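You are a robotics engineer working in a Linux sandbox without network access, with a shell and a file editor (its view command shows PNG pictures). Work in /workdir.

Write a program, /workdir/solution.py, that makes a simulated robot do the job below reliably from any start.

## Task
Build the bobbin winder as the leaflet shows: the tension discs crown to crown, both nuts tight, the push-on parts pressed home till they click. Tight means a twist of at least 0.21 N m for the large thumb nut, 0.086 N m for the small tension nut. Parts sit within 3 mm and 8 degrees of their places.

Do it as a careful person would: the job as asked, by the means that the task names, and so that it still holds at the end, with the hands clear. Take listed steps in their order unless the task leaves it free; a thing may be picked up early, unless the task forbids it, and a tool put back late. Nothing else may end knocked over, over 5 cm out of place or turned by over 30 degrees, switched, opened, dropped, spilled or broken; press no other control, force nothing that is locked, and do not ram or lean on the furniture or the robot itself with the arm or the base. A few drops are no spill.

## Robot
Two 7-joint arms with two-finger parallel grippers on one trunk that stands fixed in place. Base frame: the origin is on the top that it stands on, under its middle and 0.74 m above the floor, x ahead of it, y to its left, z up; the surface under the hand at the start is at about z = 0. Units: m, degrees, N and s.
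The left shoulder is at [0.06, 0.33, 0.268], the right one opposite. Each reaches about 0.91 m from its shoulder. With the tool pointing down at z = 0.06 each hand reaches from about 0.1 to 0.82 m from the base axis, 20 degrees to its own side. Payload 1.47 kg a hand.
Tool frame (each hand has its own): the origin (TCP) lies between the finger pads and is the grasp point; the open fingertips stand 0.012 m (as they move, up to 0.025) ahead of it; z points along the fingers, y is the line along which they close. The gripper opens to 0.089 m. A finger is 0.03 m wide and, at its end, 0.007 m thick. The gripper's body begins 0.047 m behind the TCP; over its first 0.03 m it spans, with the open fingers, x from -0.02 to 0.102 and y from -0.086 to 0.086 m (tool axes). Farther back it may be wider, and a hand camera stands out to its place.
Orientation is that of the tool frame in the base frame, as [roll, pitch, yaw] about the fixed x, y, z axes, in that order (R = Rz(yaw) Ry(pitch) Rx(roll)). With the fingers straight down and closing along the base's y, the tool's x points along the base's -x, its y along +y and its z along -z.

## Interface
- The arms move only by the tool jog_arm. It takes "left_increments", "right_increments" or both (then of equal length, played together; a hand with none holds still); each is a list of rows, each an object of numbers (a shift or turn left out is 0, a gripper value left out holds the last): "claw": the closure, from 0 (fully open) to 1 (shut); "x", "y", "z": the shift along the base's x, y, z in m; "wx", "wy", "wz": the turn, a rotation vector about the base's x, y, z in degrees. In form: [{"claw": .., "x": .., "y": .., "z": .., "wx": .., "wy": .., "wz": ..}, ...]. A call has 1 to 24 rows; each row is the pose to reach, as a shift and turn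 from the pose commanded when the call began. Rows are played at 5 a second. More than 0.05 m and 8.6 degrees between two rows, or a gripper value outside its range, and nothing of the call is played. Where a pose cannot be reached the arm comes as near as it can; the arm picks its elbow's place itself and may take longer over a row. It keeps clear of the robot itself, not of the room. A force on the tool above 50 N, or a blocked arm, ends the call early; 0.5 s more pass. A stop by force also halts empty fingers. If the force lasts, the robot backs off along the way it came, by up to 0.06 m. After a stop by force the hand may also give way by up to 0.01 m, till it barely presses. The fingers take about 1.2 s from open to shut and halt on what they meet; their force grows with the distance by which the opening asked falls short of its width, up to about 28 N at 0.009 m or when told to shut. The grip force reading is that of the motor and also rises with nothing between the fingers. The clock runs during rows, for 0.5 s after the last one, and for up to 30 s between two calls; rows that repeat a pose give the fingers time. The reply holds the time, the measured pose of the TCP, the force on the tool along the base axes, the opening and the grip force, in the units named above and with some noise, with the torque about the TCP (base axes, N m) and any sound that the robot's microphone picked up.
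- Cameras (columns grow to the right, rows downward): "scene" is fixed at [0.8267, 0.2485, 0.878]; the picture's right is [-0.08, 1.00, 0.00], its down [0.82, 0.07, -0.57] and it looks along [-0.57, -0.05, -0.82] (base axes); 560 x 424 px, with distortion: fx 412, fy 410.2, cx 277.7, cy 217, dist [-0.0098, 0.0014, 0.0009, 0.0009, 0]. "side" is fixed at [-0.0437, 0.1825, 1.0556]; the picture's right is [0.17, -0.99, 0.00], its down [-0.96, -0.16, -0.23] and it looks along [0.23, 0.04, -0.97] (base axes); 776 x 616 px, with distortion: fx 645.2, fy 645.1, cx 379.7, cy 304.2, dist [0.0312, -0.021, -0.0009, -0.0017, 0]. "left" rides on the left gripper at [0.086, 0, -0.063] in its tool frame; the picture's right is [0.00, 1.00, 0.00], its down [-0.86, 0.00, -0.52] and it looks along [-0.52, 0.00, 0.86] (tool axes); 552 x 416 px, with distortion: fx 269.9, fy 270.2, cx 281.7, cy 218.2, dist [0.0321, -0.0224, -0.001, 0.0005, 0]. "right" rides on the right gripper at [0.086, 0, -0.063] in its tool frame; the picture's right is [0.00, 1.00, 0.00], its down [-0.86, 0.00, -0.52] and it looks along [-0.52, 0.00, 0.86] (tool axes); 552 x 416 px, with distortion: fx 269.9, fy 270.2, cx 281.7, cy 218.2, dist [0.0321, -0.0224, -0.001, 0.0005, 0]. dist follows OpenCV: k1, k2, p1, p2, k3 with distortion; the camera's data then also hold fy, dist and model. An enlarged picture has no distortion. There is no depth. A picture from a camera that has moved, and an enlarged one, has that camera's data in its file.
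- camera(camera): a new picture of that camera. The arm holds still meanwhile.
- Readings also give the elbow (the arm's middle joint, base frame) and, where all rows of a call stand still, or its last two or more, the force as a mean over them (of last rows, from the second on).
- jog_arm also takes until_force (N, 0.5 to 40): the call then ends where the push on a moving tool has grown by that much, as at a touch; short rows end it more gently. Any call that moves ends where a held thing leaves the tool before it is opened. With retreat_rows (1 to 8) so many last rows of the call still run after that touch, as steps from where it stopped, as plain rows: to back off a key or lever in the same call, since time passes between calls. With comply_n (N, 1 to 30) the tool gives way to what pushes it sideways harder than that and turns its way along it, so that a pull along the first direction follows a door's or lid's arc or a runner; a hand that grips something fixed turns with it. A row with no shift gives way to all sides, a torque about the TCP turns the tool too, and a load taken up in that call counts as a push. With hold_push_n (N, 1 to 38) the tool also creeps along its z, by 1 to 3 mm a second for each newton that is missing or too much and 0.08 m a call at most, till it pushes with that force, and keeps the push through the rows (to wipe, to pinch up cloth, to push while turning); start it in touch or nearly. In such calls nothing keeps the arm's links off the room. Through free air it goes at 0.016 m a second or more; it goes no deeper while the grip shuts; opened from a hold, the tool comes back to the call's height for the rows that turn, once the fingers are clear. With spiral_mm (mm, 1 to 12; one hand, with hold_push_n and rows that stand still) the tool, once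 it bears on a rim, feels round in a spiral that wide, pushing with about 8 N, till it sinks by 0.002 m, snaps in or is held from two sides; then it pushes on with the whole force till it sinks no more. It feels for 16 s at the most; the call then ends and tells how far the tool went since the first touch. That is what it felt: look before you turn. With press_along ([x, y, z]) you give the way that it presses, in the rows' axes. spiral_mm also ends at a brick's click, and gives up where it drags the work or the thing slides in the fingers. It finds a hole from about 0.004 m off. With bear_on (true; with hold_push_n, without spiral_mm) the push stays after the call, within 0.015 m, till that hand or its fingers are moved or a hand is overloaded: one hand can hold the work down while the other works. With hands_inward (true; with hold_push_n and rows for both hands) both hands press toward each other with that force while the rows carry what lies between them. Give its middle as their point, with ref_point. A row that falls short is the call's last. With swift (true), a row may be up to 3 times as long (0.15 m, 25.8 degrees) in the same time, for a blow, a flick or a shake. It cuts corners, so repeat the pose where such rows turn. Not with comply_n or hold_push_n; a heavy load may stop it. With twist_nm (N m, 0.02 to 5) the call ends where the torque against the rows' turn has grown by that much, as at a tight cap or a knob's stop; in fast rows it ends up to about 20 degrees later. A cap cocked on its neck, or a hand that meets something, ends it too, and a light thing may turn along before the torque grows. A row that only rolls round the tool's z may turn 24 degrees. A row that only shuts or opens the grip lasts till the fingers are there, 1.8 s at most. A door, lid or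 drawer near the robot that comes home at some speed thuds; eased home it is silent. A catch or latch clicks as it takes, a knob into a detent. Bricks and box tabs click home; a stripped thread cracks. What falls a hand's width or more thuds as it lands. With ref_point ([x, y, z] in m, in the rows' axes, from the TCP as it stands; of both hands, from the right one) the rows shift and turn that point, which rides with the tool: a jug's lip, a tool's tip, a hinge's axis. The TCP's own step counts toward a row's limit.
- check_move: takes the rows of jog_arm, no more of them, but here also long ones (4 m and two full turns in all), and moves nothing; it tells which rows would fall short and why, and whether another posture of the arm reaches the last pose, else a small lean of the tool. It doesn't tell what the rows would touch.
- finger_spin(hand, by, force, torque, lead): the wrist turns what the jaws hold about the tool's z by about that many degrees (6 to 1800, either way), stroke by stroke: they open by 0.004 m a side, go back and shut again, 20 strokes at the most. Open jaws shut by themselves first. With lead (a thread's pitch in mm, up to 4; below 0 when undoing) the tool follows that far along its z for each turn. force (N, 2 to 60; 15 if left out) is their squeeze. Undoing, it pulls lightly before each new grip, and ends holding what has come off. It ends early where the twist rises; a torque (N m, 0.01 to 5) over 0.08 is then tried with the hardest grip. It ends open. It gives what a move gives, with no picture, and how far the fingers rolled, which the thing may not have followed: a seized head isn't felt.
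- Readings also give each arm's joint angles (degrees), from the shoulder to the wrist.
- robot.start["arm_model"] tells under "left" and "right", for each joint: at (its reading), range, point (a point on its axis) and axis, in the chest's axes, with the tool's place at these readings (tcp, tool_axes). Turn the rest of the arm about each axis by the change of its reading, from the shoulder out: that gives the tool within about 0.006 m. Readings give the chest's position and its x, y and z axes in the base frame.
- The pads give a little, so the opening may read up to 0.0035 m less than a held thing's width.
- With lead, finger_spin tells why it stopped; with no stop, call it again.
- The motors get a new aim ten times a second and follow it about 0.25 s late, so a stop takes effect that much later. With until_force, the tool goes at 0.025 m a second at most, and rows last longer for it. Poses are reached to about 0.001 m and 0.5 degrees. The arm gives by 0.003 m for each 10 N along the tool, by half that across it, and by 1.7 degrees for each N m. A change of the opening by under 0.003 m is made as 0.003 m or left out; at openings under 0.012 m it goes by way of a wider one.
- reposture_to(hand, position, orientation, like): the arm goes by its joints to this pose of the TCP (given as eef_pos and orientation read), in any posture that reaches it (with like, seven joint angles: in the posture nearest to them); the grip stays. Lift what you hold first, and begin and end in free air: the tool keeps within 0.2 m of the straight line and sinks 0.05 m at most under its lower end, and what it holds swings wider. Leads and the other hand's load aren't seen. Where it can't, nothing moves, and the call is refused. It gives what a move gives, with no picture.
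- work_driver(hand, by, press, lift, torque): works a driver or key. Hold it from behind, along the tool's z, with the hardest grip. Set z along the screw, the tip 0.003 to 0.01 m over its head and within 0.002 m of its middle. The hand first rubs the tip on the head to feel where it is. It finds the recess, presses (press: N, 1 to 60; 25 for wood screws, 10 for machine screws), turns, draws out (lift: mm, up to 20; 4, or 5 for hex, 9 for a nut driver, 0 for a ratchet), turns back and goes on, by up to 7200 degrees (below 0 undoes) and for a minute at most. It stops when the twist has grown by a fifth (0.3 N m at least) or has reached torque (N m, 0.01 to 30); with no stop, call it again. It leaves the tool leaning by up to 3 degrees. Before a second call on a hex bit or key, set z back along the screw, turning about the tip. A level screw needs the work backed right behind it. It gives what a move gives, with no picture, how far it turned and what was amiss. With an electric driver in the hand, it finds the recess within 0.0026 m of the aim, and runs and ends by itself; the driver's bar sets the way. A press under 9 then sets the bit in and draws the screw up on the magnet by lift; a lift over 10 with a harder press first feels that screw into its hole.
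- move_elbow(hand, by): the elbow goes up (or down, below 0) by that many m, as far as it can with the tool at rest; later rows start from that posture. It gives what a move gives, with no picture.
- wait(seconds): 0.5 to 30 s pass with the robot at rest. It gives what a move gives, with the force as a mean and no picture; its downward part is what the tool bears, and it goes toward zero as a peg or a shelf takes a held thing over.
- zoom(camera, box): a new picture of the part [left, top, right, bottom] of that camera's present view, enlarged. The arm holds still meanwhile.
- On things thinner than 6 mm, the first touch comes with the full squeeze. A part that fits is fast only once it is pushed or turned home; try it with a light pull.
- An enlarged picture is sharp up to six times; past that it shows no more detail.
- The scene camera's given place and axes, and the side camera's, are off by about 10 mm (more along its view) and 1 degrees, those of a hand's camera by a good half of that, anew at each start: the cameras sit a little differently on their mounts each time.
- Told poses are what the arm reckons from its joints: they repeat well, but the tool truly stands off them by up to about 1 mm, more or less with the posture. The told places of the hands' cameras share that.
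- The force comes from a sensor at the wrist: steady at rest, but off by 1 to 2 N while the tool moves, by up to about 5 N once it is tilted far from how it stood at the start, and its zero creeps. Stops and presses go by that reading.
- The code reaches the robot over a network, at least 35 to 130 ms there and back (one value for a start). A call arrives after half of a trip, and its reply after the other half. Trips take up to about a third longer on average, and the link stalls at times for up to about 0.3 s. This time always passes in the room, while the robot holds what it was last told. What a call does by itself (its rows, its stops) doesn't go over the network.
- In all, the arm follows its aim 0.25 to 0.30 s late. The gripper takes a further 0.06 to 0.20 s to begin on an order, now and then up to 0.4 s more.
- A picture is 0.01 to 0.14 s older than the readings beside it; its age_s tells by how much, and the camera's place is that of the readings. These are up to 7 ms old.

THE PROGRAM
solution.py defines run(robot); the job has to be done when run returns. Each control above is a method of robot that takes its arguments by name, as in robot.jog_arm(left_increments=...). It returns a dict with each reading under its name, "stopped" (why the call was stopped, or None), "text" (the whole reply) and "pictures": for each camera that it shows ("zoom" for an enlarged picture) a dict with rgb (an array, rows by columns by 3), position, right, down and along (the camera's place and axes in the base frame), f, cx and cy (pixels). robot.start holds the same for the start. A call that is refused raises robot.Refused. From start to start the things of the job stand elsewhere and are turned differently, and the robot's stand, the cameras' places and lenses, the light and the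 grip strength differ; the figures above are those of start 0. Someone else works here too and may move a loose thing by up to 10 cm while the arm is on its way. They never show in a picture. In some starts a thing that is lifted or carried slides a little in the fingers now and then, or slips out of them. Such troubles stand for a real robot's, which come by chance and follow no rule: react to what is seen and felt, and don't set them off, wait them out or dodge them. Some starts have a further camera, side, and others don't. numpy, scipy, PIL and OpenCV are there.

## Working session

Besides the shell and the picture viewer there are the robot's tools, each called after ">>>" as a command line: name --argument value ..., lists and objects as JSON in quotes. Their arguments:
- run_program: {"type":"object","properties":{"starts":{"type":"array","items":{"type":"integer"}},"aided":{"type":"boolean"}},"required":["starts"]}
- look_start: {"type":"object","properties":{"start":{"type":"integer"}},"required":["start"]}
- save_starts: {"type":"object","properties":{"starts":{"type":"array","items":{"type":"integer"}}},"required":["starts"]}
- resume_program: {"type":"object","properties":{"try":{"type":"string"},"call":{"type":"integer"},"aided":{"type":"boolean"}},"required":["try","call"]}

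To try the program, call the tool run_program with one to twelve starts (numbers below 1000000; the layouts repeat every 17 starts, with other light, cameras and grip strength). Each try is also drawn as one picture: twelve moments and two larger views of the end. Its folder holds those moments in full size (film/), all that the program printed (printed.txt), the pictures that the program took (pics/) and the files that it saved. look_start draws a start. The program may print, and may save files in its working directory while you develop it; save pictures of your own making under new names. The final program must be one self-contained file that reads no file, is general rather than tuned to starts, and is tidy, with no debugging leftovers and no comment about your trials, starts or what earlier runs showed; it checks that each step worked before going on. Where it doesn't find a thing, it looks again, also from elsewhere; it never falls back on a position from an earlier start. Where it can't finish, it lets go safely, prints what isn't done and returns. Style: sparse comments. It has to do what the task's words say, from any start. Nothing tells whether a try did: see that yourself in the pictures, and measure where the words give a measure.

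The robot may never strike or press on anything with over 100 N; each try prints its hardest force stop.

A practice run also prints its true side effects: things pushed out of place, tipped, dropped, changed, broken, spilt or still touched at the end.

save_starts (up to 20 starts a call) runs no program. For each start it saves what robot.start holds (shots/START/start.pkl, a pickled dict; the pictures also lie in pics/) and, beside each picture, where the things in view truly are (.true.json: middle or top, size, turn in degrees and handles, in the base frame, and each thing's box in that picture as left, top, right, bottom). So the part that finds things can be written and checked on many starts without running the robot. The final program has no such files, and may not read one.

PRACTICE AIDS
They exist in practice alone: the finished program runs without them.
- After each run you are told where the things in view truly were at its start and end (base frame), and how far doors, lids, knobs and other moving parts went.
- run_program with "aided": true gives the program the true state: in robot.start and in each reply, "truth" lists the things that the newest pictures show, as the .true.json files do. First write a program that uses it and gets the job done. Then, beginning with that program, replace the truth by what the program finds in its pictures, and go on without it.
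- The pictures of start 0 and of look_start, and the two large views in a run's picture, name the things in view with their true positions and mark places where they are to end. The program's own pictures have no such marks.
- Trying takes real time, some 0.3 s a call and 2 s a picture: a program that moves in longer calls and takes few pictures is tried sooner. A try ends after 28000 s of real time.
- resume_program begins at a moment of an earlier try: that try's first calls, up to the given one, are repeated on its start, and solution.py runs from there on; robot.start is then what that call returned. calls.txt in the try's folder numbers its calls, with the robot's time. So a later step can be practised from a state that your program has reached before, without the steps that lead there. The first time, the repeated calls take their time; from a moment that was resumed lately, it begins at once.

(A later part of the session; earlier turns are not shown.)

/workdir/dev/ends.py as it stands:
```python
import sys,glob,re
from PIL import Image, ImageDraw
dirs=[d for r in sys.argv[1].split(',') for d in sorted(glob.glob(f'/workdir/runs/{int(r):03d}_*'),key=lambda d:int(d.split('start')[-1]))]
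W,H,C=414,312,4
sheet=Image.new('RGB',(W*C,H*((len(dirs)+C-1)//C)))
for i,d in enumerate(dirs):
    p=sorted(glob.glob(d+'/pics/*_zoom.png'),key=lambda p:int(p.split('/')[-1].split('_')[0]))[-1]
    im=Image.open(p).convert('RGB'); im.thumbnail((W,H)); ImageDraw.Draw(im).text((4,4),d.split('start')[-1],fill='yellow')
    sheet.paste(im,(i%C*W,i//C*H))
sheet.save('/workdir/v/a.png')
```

View /workdir/v/b.png

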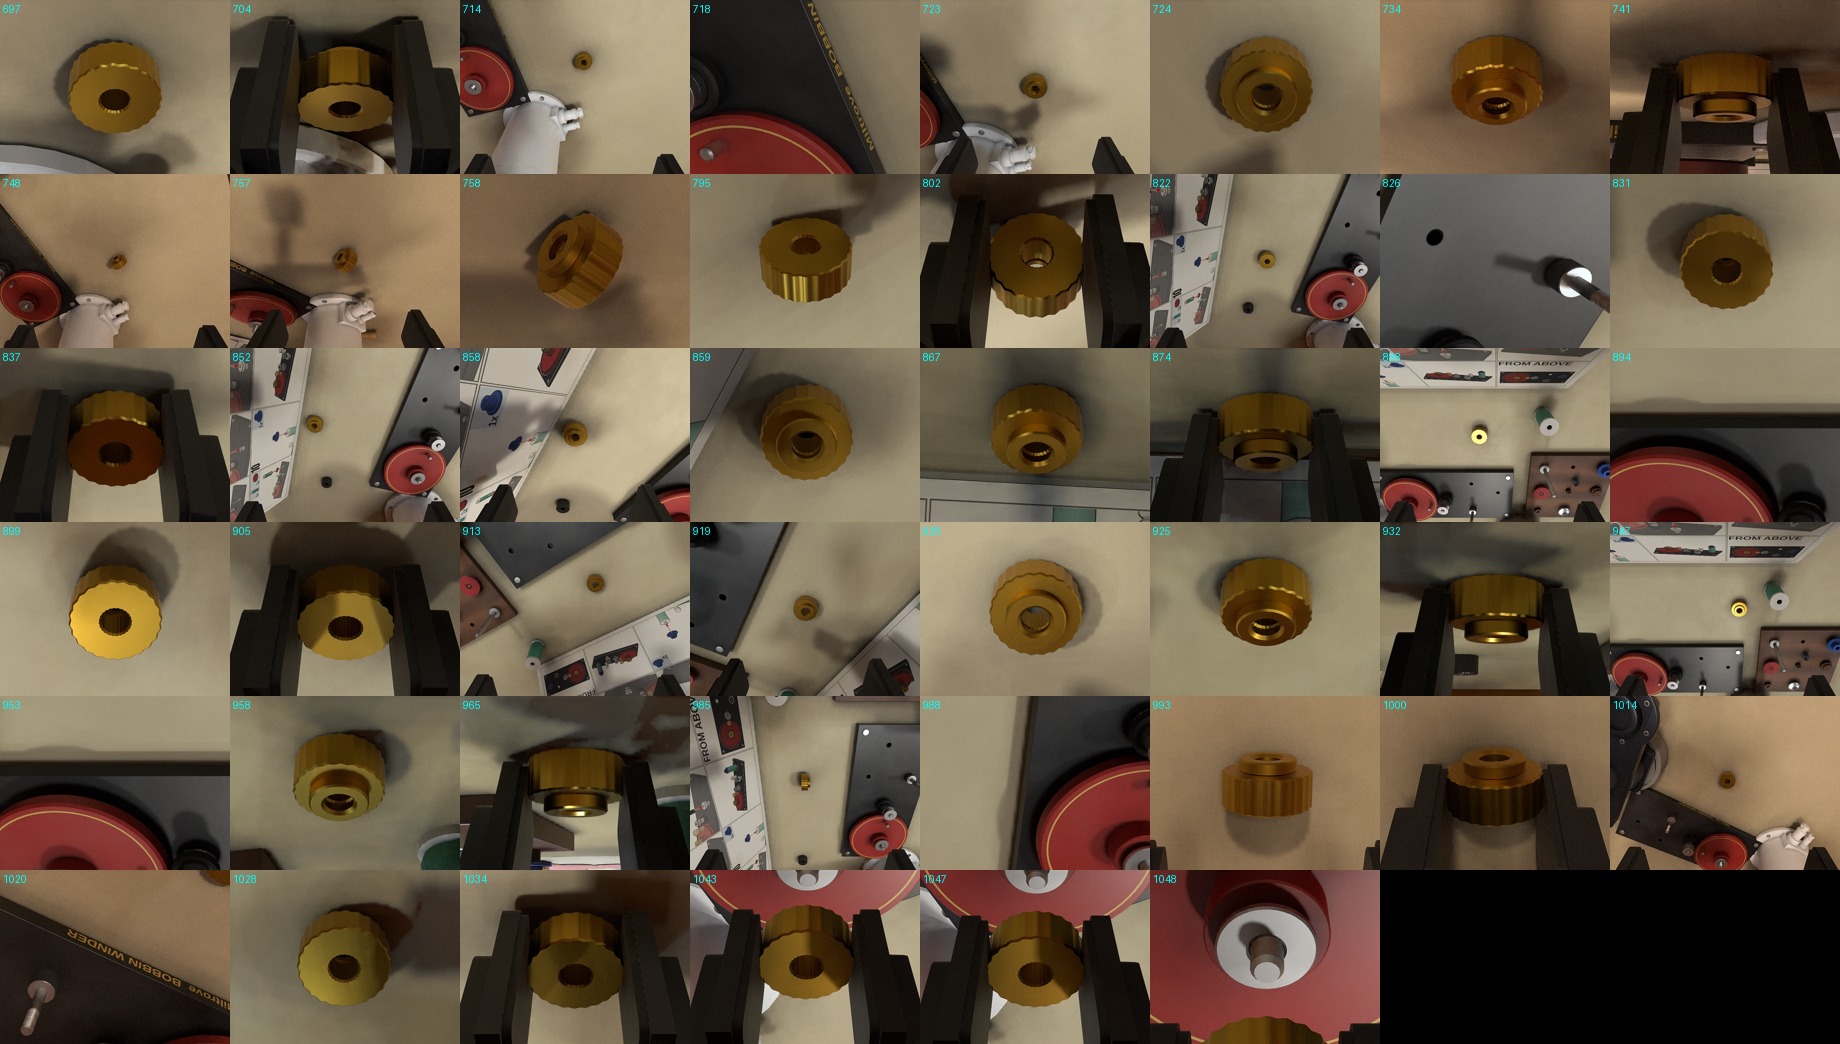

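>>> run_program --starts '[200,201,202,203,204,205,206,207,208,209,210,211]'

```text
start 200: the program ran to its end; ended at 1342 s after 869 calls; force stops 0; side effects: none; picture: runs/066_start200/film.png
truly, at the start (base frame, m): axle bush middle [0.358, 0.186, 0.012], turned -108.0 degrees; drive wheel middle [0.304, 0.4, 0.013], turned 160.0 degrees; flat washer middle [0.18, 0.01, 0.021], turned -90.0 degrees; bobbin spindle middle [0.339, 0.242, 0.018], turned 180.0 degrees; steel bobbin middle [0.303, 0.541, 0.006], turned 52.0 degrees; tension disc middle [0.18, -0.045, 0.022], turned -90.0 degrees; tension disc middle [0.18, -0.1, 0.022], turned -90.0 degrees; tension spring middle [0.275, -0.063, 0.019], turned -84.0 degrees; felt pad middle [0.235, 0.01, 0.022], turned -90.0 degrees; mint thread spool middle [0.324, 0.072, 0.028], turned -125.0 degrees; large thumb nut middle [0.108, 0.103, 0.008], turned -20.0 degrees; crank knob middle [0.08, 0.477, 0.01], turned -89.0 degrees; rubber tyre middle [0.235, -0.1, 0.024], turned -90.0 degrees; small tension nut middle [0.111, 0.186, 0.006], turned 59.0 degrees; guide post middle [0.38, 0.121, 0.007], turned -14.0 degrees; spool pin middle [0.29, 0.01, 0.047], turned -90.0 degrees
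truly, at the end (base frame, m): axle bush middle [0.215, 0.27, 0.03], turned -123.0 degrees; drive wheel middle [0.215, 0.27, 0.032], turned -90.0 degrees; flat washer middle [0.215, 0.27, 0.043], turned -104.0 degrees; bobbin spindle middle [0.215, 0.201, 0.034], turned 169.0 degrees; steel bobbin middle [0.215, 0.201, 0.044], turned -59.0 degrees; tension disc middle [0.183, 0.148, 0.026], turned -59.0 degrees; tension disc middle [0.183, 0.148, 0.03], turned -71.0 degrees; tension spring middle [0.182, 0.148, 0.039], turned -91.0 degrees; felt pad middle [0.227, 0.095, 0.022], turned -74.0 degrees; mint thread spool middle [0.227, 0.094, 0.052], turned -117.0 degrees; large thumb nut middle [0.215, 0.27, 0.052], turned -10.0 degrees; crank knob middle [0.215, 0.227, 0.044], turned -90.0 degrees; rubber tyre middle [0.215, 0.201, 0.022], turned -93.0 degrees; small tension nut middle [0.183, 0.148, 0.052], turned -93.0 degrees; guide post middle [0.25, 0.148, 0.025], turned 171.0 degrees; spool pin middle [0.227, 0.095, 0.047], turned -66.0 degrees
The bobbin winder is built: tyre clicked, large nut tight at 0.44 N m, knob clicked, small nut tight at 0.13 N m, guide post clicked, spool pin clicked, stopper clicked

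start 201: the program ran to its end; ended at 1310 s after 908 calls; force stops 0; side effects: none; picture: runs/066_start201/film.png
truly, at the start (base frame, m): axle bush middle [0.542, 0.489, 0.012], turned 58.0 degrees; drive wheel middle [0.722, 0.265, 0.013], turned -159.0 degrees; flat washer middle [0.17, 0.057, 0.021], turned -135.0 degrees; bobbin spindle middle [0.582, 0.349, 0.018], turned -119.0 degrees; steel bobbin middle [0.439, 0.305, 0.006], turned 84.0 degrees; tension disc middle [0.131, 0.018, 0.022], turned -135.0 degrees; tension disc middle [0.092, -0.021, 0.022], turned -135.0 degrees; tension spring middle [0.162, -0.008, 0.019], turned -130.0 degrees; felt pad middle [0.209, 0.018, 0.022], turned -135.0 degrees; mint thread spool middle [0.143, -0.194, 0.028], turned 89.0 degrees; large thumb nut middle [0.241, 0.218, 0.008], turned 16.0 degrees; crank knob middle [0.536, 0.278, 0.01], turned -76.0 degrees; rubber tyre middle [0.131, -0.06, 0.024], turned -135.0 degrees; small tension nut middle [0.329, 0.451, 0.006], turned 25.0 degrees; guide post middle [0.323, 0.025, 0.007], turned -134.0 degrees; spool pin middle [0.247, -0.021, 0.047], turned -135.0 degrees
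truly, at the end (base frame, m): axle bush middle [0.378, 0.215, 0.03], turned 23.0 degrees; drive wheel middle [0.378, 0.215, 0.031], turned -135.0 degrees; flat washer middle [0.378, 0.216, 0.043], turned -119.0 degrees; bobbin spindle middle [0.329, 0.167, 0.034], turned 149.0 degrees; steel bobbin middle [0.329, 0.167, 0.044], turned 79.0 degrees; tension disc middle [0.269, 0.152, 0.026], turned -109.0 degrees; tension disc middle [0.269, 0.152, 0.03], turned 179.0 degrees; tension spring middle [0.269, 0.151, 0.039], turned -107.0 degrees; felt pad middle [0.263, 0.083, 0.022], turned -121.0 degrees; mint thread spool middle [0.263, 0.083, 0.052], turned 88.0 degrees; large thumb nut middle [0.378, 0.216, 0.052], turned 0.0 degrees; crank knob middle [0.349, 0.185, 0.044], turned -125.0 degrees; rubber tyre middle [0.329, 0.167, 0.022], turned -58.0 degrees; small tension nut middle [0.269, 0.152, 0.052], turned -81.0 degrees; guide post middle [0.317, 0.105, 0.025], turned -163.0 degrees; spool pin middle [0.263, 0.083, 0.047], turned -116.0 degrees
Mishap: the spindle is not where it was.
The bobbin winder is built: tyre clicked, large nut tight at 0.44 N m, knob clicked, small nut tight at 0.15 N m, guide post clicked, spool pin clicked, stopper clicked

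start 202: the program ran to its end; ended at 1242 s after 826 calls; force stops 0; side effects: none; picture: runs/066_start202/film.png
truly, at the start (base frame, m): axle bush middle [0.477, 0.108, 0.012], turned -117.0 degrees; drive wheel middle [0.552, 0.252, 0.013], turned -154.0 degrees; flat washer middle [0.169, 0.056, 0.021], turned -138.0 degrees; bobbin spindle middle [0.178, 0.173, 0.018], turned -25.0 degrees; steel bobbin middle [0.327, 0.32, 0.006], turned 128.0 degrees; tension disc middle [0.131, 0.018, 0.022], turned -135.0 degrees; tension disc middle [0.092, -0.021, 0.022], turned -135.0 degrees; tension spring middle [0.149, -0.024, 0.019], turned -142.0 degrees; felt pad middle [0.209, 0.018, 0.022], turned -135.0 degrees; mint thread spool middle [0.284, -0.133, 0.028], turned -49.0 degrees; large thumb nut middle [0.374, 0.339, 0.008], turned -50.0 degrees; crank knob middle [0.221, 0.307, 0.01], turned -102.0 degrees; rubber tyre middle [0.131, -0.06, 0.024], turned -135.0 degrees; small tension nut middle [0.597, 0.415, 0.006], turned -4.0 degrees; guide post middle [0.45, 0.132, 0.007], turned -125.0 degrees; spool pin middle [0.247, -0.021, 0.047], turned -135.0 degrees
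truly, at the end (base frame, m): axle bush middle [0.378, 0.216, 0.03], turned -135.0 degrees; drive wheel middle [0.378, 0.216, 0.032], turned -135.0 degrees; flat washer middle [0.378, 0.215, 0.043], turned -125.0 degrees; bobbin spindle middle [0.329, 0.167, 0.034], turned -49.0 degrees; steel bobbin middle [0.329, 0.167, 0.044], turned 116.0 degrees; tension disc middle [0.269, 0.152, 0.026], turned -107.0 degrees; tension disc middle [0.27, 0.152, 0.03], turned -134.0 degrees; tension spring middle [0.27, 0.151, 0.039], turned -69.0 degrees; felt pad middle [0.264, 0.083, 0.022], turned -121.0 degrees; mint thread spool middle [0.263, 0.083, 0.052], turned -71.0 degrees; large thumb nut middle [0.378, 0.216, 0.052], turned -76.0 degrees; crank knob middle [0.348, 0.185, 0.044], turned 53.0 degrees; rubber tyre middle [0.329, 0.167, 0.022], turned -46.0 degrees; small tension nut middle [0.269, 0.152, 0.052], turned 80.0 degrees; guide post middle [0.317, 0.105, 0.025], turned 13.0 degrees; spool pin middle [0.263, 0.083, 0.047], turned -133.0 degrees
Mishap: the fingers missed the spring.
The bobbin winder is built: tyre clicked, large nut tight at 0.45 N m, knob clicked, small nut tight at 0.13 N m, guide post clicked, spool pin clicked, stopper clicked

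start 203: the program ran to its end; ended at 1315 s after 833 calls; force stops 0; side effects: none; picture: runs/066_start203/film.png
truly, at the start (base frame, m): axle bush middle [0.485, 0.296, 0.012], turned 95.0 degrees; drive wheel middle [0.555, 0.202, 0.013], turned -128.0 degrees; flat washer middle [0.17, 0.057, 0.021], turned -135.0 degrees; bobbin spindle middle [0.46, 0.344, 0.018], turned 123.0 degrees; steel bobbin middle [0.545, 0.338, 0.006], turned -126.0 degrees; tension disc middle [0.131, 0.018, 0.022], turned -135.0 degrees; tension disc middle [0.092, -0.021, 0.022], turned -135.0 degrees; tension spring middle [0.163, -0.033, 0.019], turned -129.0 degrees; felt pad middle [0.209, 0.018, 0.022], turned -135.0 degrees; mint thread spool middle [0.454, 0.065, 0.028], turned -2.0 degrees; large thumb nut middle [0.681, 0.33, 0.008], turned 74.0 degrees; crank knob middle [0.258, 0.284, 0.01], turned 97.0 degrees; rubber tyre middle [0.131, -0.06, 0.024], turned -135.0 degrees; small tension nut middle [0.311, 0.307, 0.006], turned 153.0 degrees; guide post middle [0.373, 0.098, 0.007], turned 17.0 degrees; spool pin middle [0.247, -0.021, 0.047], turned -135.0 degrees
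truly, at the end (base frame, m): axle bush middle [0.378, 0.216, 0.03], turned 68.0 degrees; drive wheel middle [0.378, 0.215, 0.031], turned -136.0 degrees; flat washer middle [0.378, 0.215, 0.043], turned -90.0 degrees; bobbin spindle middle [0.329, 0.167, 0.034], turned 73.0 degrees; steel bobbin middle [0.33, 0.167, 0.044], turned 176.0 degrees; tension disc middle [0.269, 0.152, 0.026], turned -122.0 degrees; tension disc middle [0.269, 0.152, 0.03], turned 172.0 degrees; tension spring middle [0.269, 0.151, 0.039], turned -130.0 degrees; felt pad middle [0.263, 0.083, 0.022], turned -126.0 degrees; mint thread spool middle [0.263, 0.083, 0.052], turned -51.0 degrees; large thumb nut middle [0.378, 0.216, 0.052], turned 124.0 degrees; crank knob middle [0.348, 0.186, 0.045], turned 45.0 degrees; rubber tyre middle [0.329, 0.167, 0.022], turned -122.0 degrees; small tension nut middle [0.269, 0.152, 0.052], turned -26.0 degrees; guide post middle [0.317, 0.105, 0.025], turned -86.0 degrees; spool pin middle [0.263, 0.083, 0.047], turned -128.0 degrees
The bobbin winder is built: tyre clicked, large nut tight at 0.32 N m, knob clicked, small nut tight at 0.12 N m, guide post clicked, spool pin clicked, stopper clicked

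start 204: the program ran to its end; ended at 1351 s after 886 calls; force stops 0; side effects: none; picture: runs/066_start204/film.png
truly, at the start (base frame, m): axle bush middle [0.32, 0.433, 0.012], turned 97.0 degrees; drive wheel middle [0.618, 0.34, 0.013], turned 71.0 degrees; flat washer middle [0.17, 0.057, 0.021], turned -135.0 degrees; bobbin spindle middle [0.436, 0.312, 0.018], turned 147.0 degrees; steel bobbin middle [0.408, 0.418, 0.006], turned -159.0 degrees; tension disc middle [0.131, 0.018, 0.022], turned -135.0 degrees; tension disc middle [0.092, -0.021, 0.022], turned -135.0 degrees; tension spring middle [0.19, -0.014, 0.018], turned -65.0 degrees; felt pad middle [0.209, 0.018, 0.022], turned -135.0 degrees; mint thread spool middle [0.039, -0.155, 0.028], turned 16.0 degrees; large thumb nut middle [0.251, 0.348, 0.008], turned -65.0 degrees; crank knob middle [0.495, 0.156, 0.01], turned -21.0 degrees; rubber tyre middle [0.131, -0.06, 0.024], turned -135.0 degrees; small tension nut middle [0.507, 0.491, 0.006], turned 167.0 degrees; guide post middle [0.308, 0.027, 0.007], turned -25.0 degrees; spool pin middle [0.247, -0.021, 0.047], turned -135.0 degrees
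truly, at the end (base frame, m): axle bush middle [0.378, 0.215, 0.03], turned 25.0 degrees; drive wheel middle [0.378, 0.216, 0.031], turned -135.0 degrees; flat washer middle [0.378, 0.216, 0.043], turned -67.0 degrees; bobbin spindle middle [0.329, 0.167, 0.034], turned 128.0 degrees; steel bobbin middle [0.329, 0.167, 0.044], turned 156.0 degrees; tension disc middle [0.269, 0.152, 0.026], turned -121.0 degrees; tension disc middle [0.269, 0.152, 0.03], turned -126.0 degrees; tension spring middle [0.27, 0.152, 0.039], turned -13.0 degrees; felt pad middle [0.264, 0.083, 0.022], turned -147.0 degrees; mint thread spool middle [0.264, 0.083, 0.052], turned 93.0 degrees; large thumb nut middle [0.378, 0.216, 0.052], turned -36.0 degrees; crank knob middle [0.348, 0.186, 0.044], turned 44.0 degrees; rubber tyre middle [0.329, 0.167, 0.022], turned -43.0 degrees; small tension nut middle [0.269, 0.152, 0.052], turned 22.0 degrees; guide post middle [0.317, 0.105, 0.025], turned 123.0 degrees; spool pin middle [0.263, 0.083, 0.047], turned -109.0 degrees
The bobbin winder is built: tyre clicked, large nut tight at 0.44 N m, knob clicked, small nut tight at 0.16 N m, guide post clicked, spool pin clicked, stopper clicked

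start 205: the program ran to its end; ended at 1412 s after 860 calls; force stops 0; side effects: none; picture: runs/066_start205/film.png
truly, at the start (base frame, m): axle bush middle [0.351, 0.41, 0.012], turned 74.0 degrees; drive wheel middle [0.566, 0.261, 0.013], turned -118.0 degrees; flat washer middle [0.17, 0.057, 0.021], turned -135.0 degrees; bobbin spindle middle [0.567, 0.488, 0.018], turned -50.0 degrees; steel bobbin middle [0.394, 0.006, 0.006], turned 11.0 degrees; tension disc middle [0.131, 0.018, 0.022], turned -135.0 degrees; tension disc middle [0.092, -0.021, 0.022], turned -135.0 degrees; tension spring middle [0.154, -0.026, 0.019], turned -145.0 degrees; felt pad middle [0.209, 0.018, 0.022], turned -135.0 degrees; mint thread spool middle [0.492, 0.124, 0.028], turned -96.0 degrees; large thumb nut middle [0.335, 0.293, 0.008], turned -168.0 degrees; crank knob middle [0.324, 0.49, 0.01], turned 124.0 degrees; rubber tyre middle [0.131, -0.06, 0.024], turned -135.0 degrees; small tension nut middle [0.352, 0.348, 0.006], turned -11.0 degrees; guide post middle [-0.02, 0.137, 0.007], turned -162.0 degrees; spool pin middle [0.247, -0.021, 0.047], turned -135.0 degrees
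truly, at the end (base frame, m): axle bush middle [0.378, 0.215, 0.03], turned 64.0 degrees; drive wheel middle [0.378, 0.216, 0.031], turned -134.0 degrees; flat washer middle [0.378, 0.216, 0.043], turned -129.0 degrees; bobbin spindle middle [0.329, 0.167, 0.034], turned -130.0 degrees; steel bobbin middle [0.329, 0.167, 0.044], turned -36.0 degrees; tension disc middle [0.27, 0.152, 0.026], turned -68.0 degrees; tension disc middle [0.269, 0.152, 0.03], turned -131.0 degrees; tension spring middle [0.269, 0.152, 0.039], turned -89.0 degrees; felt pad middle [0.264, 0.084, 0.022], turned -132.0 degrees; mint thread spool middle [0.263, 0.083, 0.052], turned -132.0 degrees; large thumb nut middle [0.378, 0.216, 0.052], turned -168.0 degrees; crank knob middle [0.348, 0.186, 0.045], turned -151.0 degrees; rubber tyre middle [0.329, 0.167, 0.022], turned -54.0 degrees; small tension nut middle [0.269, 0.152, 0.052], turned -113.0 degrees; guide post middle [0.317, 0.105, 0.025], turned -19.0 degrees; spool pin middle [0.263, 0.083, 0.047], turned -139.0 degrees
Mishap: the arm met something.
The bobbin winder is built: tyre clicked, large nut tight at 0.33 N m, knob clicked, small nut tight at 0.19 N m, guide post clicked, spool pin clicked, stopper clicked

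start 206: the program ran to its end; ended at 1306 s after 853 calls; force stops 0; side effects: none; picture: runs/066_start206/film.png
truly, at the start (base frame, m): axle bush middle [0.324, 0.274, 0.012], turned -140.0 degrees; drive wheel middle [0.463, 0.489, 0.013], turned 48.0 degrees; flat washer middle [0.17, 0.057, 0.021], turned -135.0 degrees; bobbin spindle middle [0.397, 0.308, 0.018], turned -60.0 degrees; steel bobbin middle [0.444, 0.18, 0.006], turned 146.0 degrees; tension disc middle [0.131, 0.018, 0.022], turned -135.0 degrees; tension disc middle [0.092, -0.021, 0.022], turned -135.0 degrees; tension spring middle [0.166, -0.01, 0.019], turned -153.0 degrees; felt pad middle [0.209, 0.018, 0.022], turned -135.0 degrees; mint thread spool middle [0.106, 0.188, 0.028], turned -52.0 degrees; large thumb nut middle [0.259, 0.266, 0.008], turned 44.0 degrees; crank knob middle [0.458, 0.26, 0.01], turned -78.0 degrees; rubber tyre middle [0.131, -0.06, 0.024], turned -135.0 degrees; small tension nut middle [0.558, 0.156, 0.006], turned -51.0 degrees; guide post middle [0.052, -0.124, 0.007], turned 85.0 degrees; spool pin middle [0.247, -0.021, 0.047], turned -135.0 degrees
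truly, at the end (base frame, m): axle bush middle [0.378, 0.216, 0.03], turned -151.0 degrees; drive wheel middle [0.378, 0.216, 0.031], turned -135.0 degrees; flat washer middle [0.378, 0.216, 0.043], turned -76.0 degrees; bobbin spindle middle [0.329, 0.166, 0.034], turned -74.0 degrees; steel bobbin middle [0.33, 0.166, 0.044], turned 154.0 degrees; tension disc middle [0.269, 0.152, 0.026], turned -104.0 degrees; tension disc middle [0.27, 0.152, 0.03], turned -124.0 degrees; tension spring middle [0.269, 0.153, 0.039], turned -143.0 degrees; felt pad middle [0.263, 0.083, 0.022], turned -128.0 degrees; mint thread spool middle [0.262, 0.083, 0.052], turned -58.0 degrees; large thumb nut middle [0.378, 0.216, 0.052], turned 25.0 degrees; crank knob middle [0.349, 0.186, 0.045], turned -134.0 degrees; rubber tyre middle [0.329, 0.166, 0.022], turned -123.0 degrees; small tension nut middle [0.269, 0.152, 0.052], turned 57.0 degrees; guide post middle [0.317, 0.105, 0.025], turned 10.0 degrees; spool pin middle [0.263, 0.083, 0.047], turned -135.0 degrees
The bobbin winder is built: tyre clicked, large nut tight at 0.35 N m, knob clicked, small nut tight at 0.13 N m, guide post clicked, spool pin clicked, stopper clicked

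start 207: the program ran to its end; ended at 1411 s after 936 calls; force stops 0; side effects: none; picture: runs/066_start207/film.png
truly, at the start (base frame, m): axle bush middle [0.418, 0.122, 0.012], turned 162.0 degrees; drive wheel middle [0.417, 0.393, 0.013], turned -12.0 degrees; flat washer middle [0.28, 0.01, 0.021], turned -90.0 degrees; bobbin spindle middle [0.445, 0.254, 0.018], turned 60.0 degrees; steel bobbin middle [0.501, 0.179, 0.006], turned -55.0 degrees; tension disc middle [0.28, -0.045, 0.022], turned -90.0 degrees; tension disc middle [0.28, -0.1, 0.022], turned -90.0 degrees; tension spring middle [0.324, -0.058, 0.019], turned -79.0 degrees; felt pad middle [0.335, 0.01, 0.022], turned -90.0 degrees; mint thread spool middle [0.489, 0.089, 0.028], turned 119.0 degrees; large thumb nut middle [0.281, 0.552, 0.008], turned -81.0 degrees; crank knob middle [0.174, 0.341, 0.01], turned -138.0 degrees; rubber tyre middle [0.335, -0.1, 0.024], turned -90.0 degrees; small tension nut middle [0.322, 0.416, 0.006], turned -7.0 degrees; guide post middle [0.459, -0.041, 0.007], turned 17.0 degrees; spool pin middle [0.39, 0.01, 0.047], turned -90.0 degrees
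truly, at the end (base frame, m): axle bush middle [0.315, 0.27, 0.03], turned 166.0 degrees; drive wheel middle [0.314, 0.27, 0.031], turned -88.0 degrees; flat washer middle [0.315, 0.27, 0.043], turned -16.0 degrees; bobbin spindle middle [0.315, 0.201, 0.034], turned 55.0 degrees; steel bobbin middle [0.315, 0.201, 0.044], turned -35.0 degrees; tension disc middle [0.283, 0.148, 0.026], turned -46.0 degrees; tension disc middle [0.283, 0.148, 0.03], turned -44.0 degrees; tension spring middle [0.282, 0.149, 0.039], turned -36.0 degrees; felt pad middle [0.327, 0.095, 0.022], turned -87.0 degrees; mint thread spool middle [0.327, 0.096, 0.052], turned 86.0 degrees; large thumb nut middle [0.315, 0.27, 0.052], turned -123.0 degrees; crank knob middle [0.316, 0.227, 0.044], turned -104.0 degrees; rubber tyre middle [0.315, 0.201, 0.022], turned -17.0 degrees; small tension nut middle [0.283, 0.148, 0.052], turned -160.0 degrees; guide post middle [0.35, 0.148, 0.025], turned -163.0 degrees; spool pin middle [0.327, 0.095, 0.047], turned -71.0 degrees
Mishap: the fingers missed the spindle.
The bobbin winder is built: tyre clicked, large nut tight at 0.42 N m, knob clicked, small nut tight at 0.13 N m, guide post clicked, spool pin clicked, stopper clicked

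start 208: the program ran to its end; ended at 1963 s after 1437 calls; force stops 0; side effects: none; picture: runs/066_start208/film.png
truly, at the start (base frame, m): axle bush middle [0.188, 0.417, 0.012], turned -44.0 degrees; drive wheel middle [0.237, 0.133, 0.013], turned 10.0 degrees; flat washer middle [0.08, -0.04, 0.021], turned -90.0 degrees; bobbin spindle middle [0.006, 0.115, 0.018], turned -132.0 degrees; steel bobbin middle [0.239, 0.412, 0.006], turned -69.0 degrees; tension disc middle [0.08, -0.095, 0.022], turned -90.0 degrees; tension disc middle [0.08, -0.15, 0.022], turned -90.0 degrees; tension spring middle [0.161, -0.103, 0.019], turned -89.0 degrees; felt pad middle [0.135, -0.04, 0.022], turned -90.0 degrees; mint thread spool middle [0.29, -0.027, 0.028], turned -35.0 degrees; large thumb nut middle [-0.029, 0.277, 0.008], turned 19.0 degrees; crank knob middle [0.074, 0.455, 0.01], turned -31.0 degrees; rubber tyre middle [0.135, -0.15, 0.024], turned -90.0 degrees; small tension nut middle [0.261, 0.302, 0.006], turned -55.0 degrees; guide post middle [-0.048, -0.14, 0.007], turned 50.0 degrees; spool pin middle [0.19, -0.04, 0.047], turned -90.0 degrees
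truly, at the end (base frame, m): axle bush middle [0.115, 0.22, 0.03], turned -178.0 degrees; drive wheel middle [0.115, 0.22, 0.031], turned -90.0 degrees; flat washer middle [0.116, 0.219, 0.043], turned -112.0 degrees; bobbin spindle middle [0.115, 0.15, 0.034], turned -169.0 degrees; steel bobbin middle [0.115, 0.151, 0.044], turned -170.0 degrees; tension disc middle [0.083, 0.098, 0.026], turned -126.0 degrees; tension disc middle [0.083, 0.098, 0.03], turned -118.0 degrees; tension spring middle [0.082, 0.098, 0.039], turned -61.0 degrees; felt pad middle [0.127, 0.046, 0.022], turned -72.0 degrees; mint thread spool middle [0.127, 0.046, 0.052], turned -29.0 degrees; large thumb nut middle [0.115, 0.22, 0.052], turned 94.0 degrees; crank knob middle [0.116, 0.178, 0.044], turned -73.0 degrees; rubber tyre middle [0.115, 0.15, 0.022], turned -134.0 degrees; small tension nut middle [0.083, 0.098, 0.052], turned 120.0 degrees; guide post middle [0.15, 0.098, 0.025], turned 37.0 degrees; spool pin middle [0.127, 0.046, 0.047], turned -82.0 degrees
On its bush the wheel cannot pass the arm's foot, so the bush comes off and goes in after it.
Mishap: the wheel cannot be put on as it was held.
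Mishap: the knob would not go on.
The bobbin winder is built: tyre clicked, large nut tight at 0.32 N m, knob clicked, small nut tight at 0.13 N m, guide post clicked, spool pin clicked, stopper clicked

start 209: the program ran to its end; ended at 1464 s after 918 calls; force stops 0; side effects: none; picture: runs/066_start209/film.png
truly, at the start (base frame, m): axle bush middle [0.309, 0.042, 0.012], turned 23.0 degrees; drive wheel middle [0.6, 0.196, 0.013], turned 27.0 degrees; flat washer middle [0.099, -0.014, 0.021], turned -135.0 degrees; bobbin spindle middle [0.442, 0.272, 0.018], turned 64.0 degrees; steel bobbin middle [0.351, 0.018, 0.006], turned 87.0 degrees; tension disc middle [0.06, -0.053, 0.022], turned -135.0 degrees; tension disc middle [0.021, -0.092, 0.022], turned -135.0 degrees; tension spring middle [0.116, -0.1, 0.019], turned -142.0 degrees; felt pad middle [0.138, -0.053, 0.022], turned -135.0 degrees; mint thread spool middle [0.153, -0.204, 0.028], turned 37.0 degrees; large thumb nut middle [0.143, 0.116, 0.008], turned -144.0 degrees; crank knob middle [0.192, 0.329, 0.01], turned 162.0 degrees; rubber tyre middle [0.06, -0.131, 0.024], turned -135.0 degrees; small tension nut middle [0.354, 0.302, 0.006], turned 72.0 degrees; guide post middle [-0.047, -0.106, 0.007], turned -49.0 degrees; spool pin middle [0.177, -0.092, 0.047], turned -135.0 degrees
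truly, at the end (base frame, m): axle bush middle [0.307, 0.145, 0.03], turned 23.0 degrees; drive wheel middle [0.307, 0.145, 0.031], turned -133.0 degrees; flat washer middle [0.307, 0.145, 0.043], turned -128.0 degrees; bobbin spindle middle [0.259, 0.096, 0.034], turned 46.0 degrees; steel bobbin middle [0.258, 0.096, 0.044], turned 57.0 degrees; tension disc middle [0.199, 0.081, 0.026], turned -131.0 degrees; tension disc middle [0.199, 0.081, 0.03], turned -139.0 degrees; tension spring middle [0.198, 0.081, 0.039], turned -154.0 degrees; felt pad middle [0.192, 0.013, 0.022], turned -118.0 degrees; mint thread spool middle [0.192, 0.013, 0.052], turned 82.0 degrees; large thumb nut middle [0.308, 0.145, 0.052], turned -158.0 degrees; crank knob middle [0.278, 0.115, 0.044], turned -145.0 degrees; rubber tyre middle [0.259, 0.096, 0.022], turned -60.0 degrees; small tension nut middle [0.199, 0.081, 0.052], turned 102.0 degrees; guide post middle [0.246, 0.034, 0.025], turned 131.0 degrees; spool pin middle [0.192, 0.012, 0.047], turned -79.0 degrees
Mishap: the fingers missed the large nut.
The bobbin winder is built: tyre clicked, large nut tight at 0.31 N m, knob clicked, small nut tight at 0.13 N m, guide post clicked, spool pin clicked, stopper clicked

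start 210: the program ran to its end; ended at 1354 s after 850 calls; force stops 0; side effects: none; picture: runs/066_start210/film.png
truly, at the start (base frame, m): axle bush middle [0.399, 0.599, 0.012], turned -72.0 degrees; drive wheel middle [0.414, 0.415, 0.013], turned 57.0 degrees; flat washer middle [0.28, 0.01, 0.021], turned -90.0 degrees; bobbin spindle middle [0.45, 0.198, 0.018], turned -92.0 degrees; steel bobbin middle [0.227, 0.256, 0.006], turned 124.0 degrees; tension disc middle [0.28, -0.045, 0.022], turned -90.0 degrees; tension disc middle [0.28, -0.1, 0.022], turned -90.0 degrees; tension spring middle [0.341, -0.062, 0.019], turned -98.0 degrees; felt pad middle [0.335, 0.01, 0.022], turned -90.0 degrees; mint thread spool middle [0.131, 0.095, 0.028], turned 139.0 degrees; large thumb nut middle [0.198, 0.176, 0.008], turned -39.0 degrees; crank knob middle [0.263, 0.375, 0.01], turned -100.0 degrees; rubber tyre middle [0.335, -0.1, 0.024], turned -90.0 degrees; guide post middle [0.213, 0.12, 0.007], turned 79.0 degrees; spool pin middle [0.39, 0.01, 0.047], turned -90.0 degrees; spool stopper middle [0.385, -0.083, 0.023], turned -91.0 degrees
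truly, at the end (base frame, m): axle bush middle [0.315, 0.27, 0.03], turned -86.0 degrees; drive wheel middle [0.315, 0.27, 0.032], turned -90.0 degrees; flat washer middle [0.315, 0.271, 0.043], turned -61.0 degrees; bobbin spindle middle [0.315, 0.201, 0.034], turned -113.0 degrees; steel bobbin middle [0.314, 0.201, 0.044], turned 109.0 degrees; tension disc middle [0.283, 0.148, 0.026], turned -62.0 degrees; tension disc middle [0.283, 0.148, 0.03], turned -24.0 degrees; tension spring middle [0.283, 0.148, 0.039], turned -63.0 degrees; felt pad middle [0.327, 0.095, 0.022], turned -84.0 degrees; mint thread spool middle [0.326, 0.095, 0.052], turned 137.0 degrees; large thumb nut middle [0.315, 0.27, 0.052], turned 1.0 degrees; crank knob middle [0.314, 0.227, 0.044], turned -93.0 degrees; rubber tyre middle [0.315, 0.201, 0.022], turned -23.0 degrees; small tension nut middle [0.283, 0.148, 0.052], turned -35.0 degrees; guide post middle [0.35, 0.148, 0.025], turned -38.0 degrees; spool pin middle [0.327, 0.095, 0.047], turned -61.0 degrees
The bobbin winder is built: tyre clicked, large nut tight at 0.46 N m, knob clicked, small nut tight at 0.15 N m, guide post clicked, spool pin clicked, stopper clicked

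start 211: the simulator could not run this start; take another
```

```bash
cd /workdir; python3 dev/ends.py 66; md5sum solution.py; for d in runs/063_* runs/064_* runs/065_* runs/066_*; do [ -f $d/printed.txt ] && { echo "$(basename $d): $(grep -c 'is built' $d/printed.txt) | $(grep -v 'is built' $d/printed.txt | sort | uniq -c | tr -s ' ' | tr '\n' ';' | sed 's/Mishap: //g')"; }; done; cat runs/06[3-6]_*/printed.txt | grep -o 'large nut tight at [0-9.]*' | sort | sed -n '1p;$p';  cat runs/06[3-6]_*/printed.txt | grep -o 'small nut tight at [0-9.]*' | sort | sed -n '1p;$p'; grep -n -E 'open\(|pickle|truth|#L|np\.load|imread|imwrite' solution.py; grep -n -E '^(import|from) ' solution.py
```

```text
ce303bb353e315399c76af1588720e35  solution.py
063_start121: 1 |  1 the fingers missed the bush.;
063_start122: 1 |  1 the knob slipped out of the fingers.; 1 the knob would not go on.;
064_start124: 1 |  1 the fingers missed the guide post.; 8 the guide post is not where it was.;
064_start125: 1 | 
064_start126: 1 |  1 the arm met something.; 1 the fingers missed the bobbin.;
064_start127: 1 | 
064_start128: 1 | 
064_start129: 1 |  1 the fingers missed the spindle.;
064_start130: 1 |  1 the fingers missed the stopper.;
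064_start131: 1 | 
064_start133: 1 | 
064_start134: 1 |  1 the spool is not where it was.;
064_start135: 1 |  2 the fingers missed the guide post.;
064_start136: 1 | 
065_start137: 1 |  1 the fingers missed the spring.;
065_start149: 1 | 
065_start174: 1 |  1 On its bush the wheel cannot pass the arm's foot, so the bush comes off and goes in after it.;
065_start191: 1 |  1 the arm met something.; 1 the fingers missed the bush.; 4 the large nut slipped out of the fingers.; 2 the wheel cannot be put on as it was held.; 1 On its bush the wheel cannot pass the arm's foot, so the bush comes off and goes in after it.;
066_start200: 1 | 
066_start201: 1 |  1 the spindle is not where it was.;
066_start202: 1 |  1 the fingers missed the spring.;
066_start203: 1 | 
066_start204: 1 | 
066_start205: 1 |  1 the arm met something.;
066_start206: 1 | 
066_start207: 1 |  1 the fingers missed the spindle.;
066_start208: 1 |  1 the knob would not go on.; 1 the wheel cannot be put on as it was held.; 1 On its bush the wheel cannot pass the arm's foot, so the bush comes off and goes in after it.;
066_start209: 1 |  1 the fingers missed the large nut.;
066_start210: 1 | 
large nut tight at 0.29
large nut tight at 0.46
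small nut tight at 0.11
small nut tight at 0.22
2:from collections import namedtuple
4:import cv2
5:import numpy as np
6:from scipy.optimize import linear_sum_assignment
7:from scipy.spatial.transform import Rotation
```

View /workdir/v/a.png

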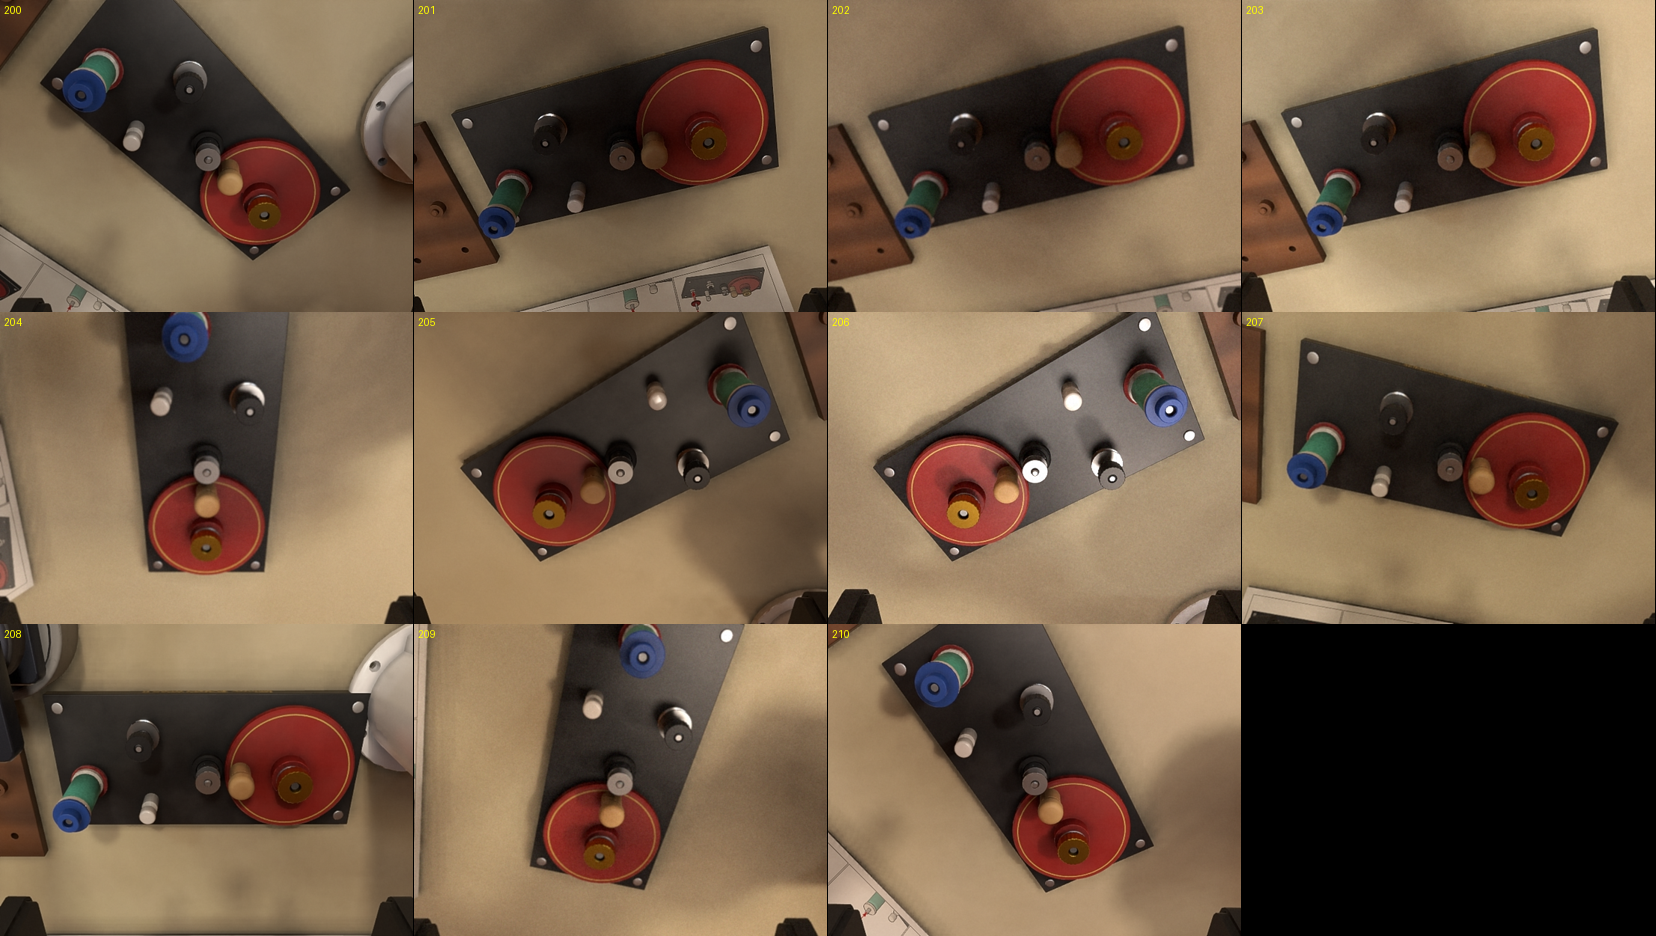

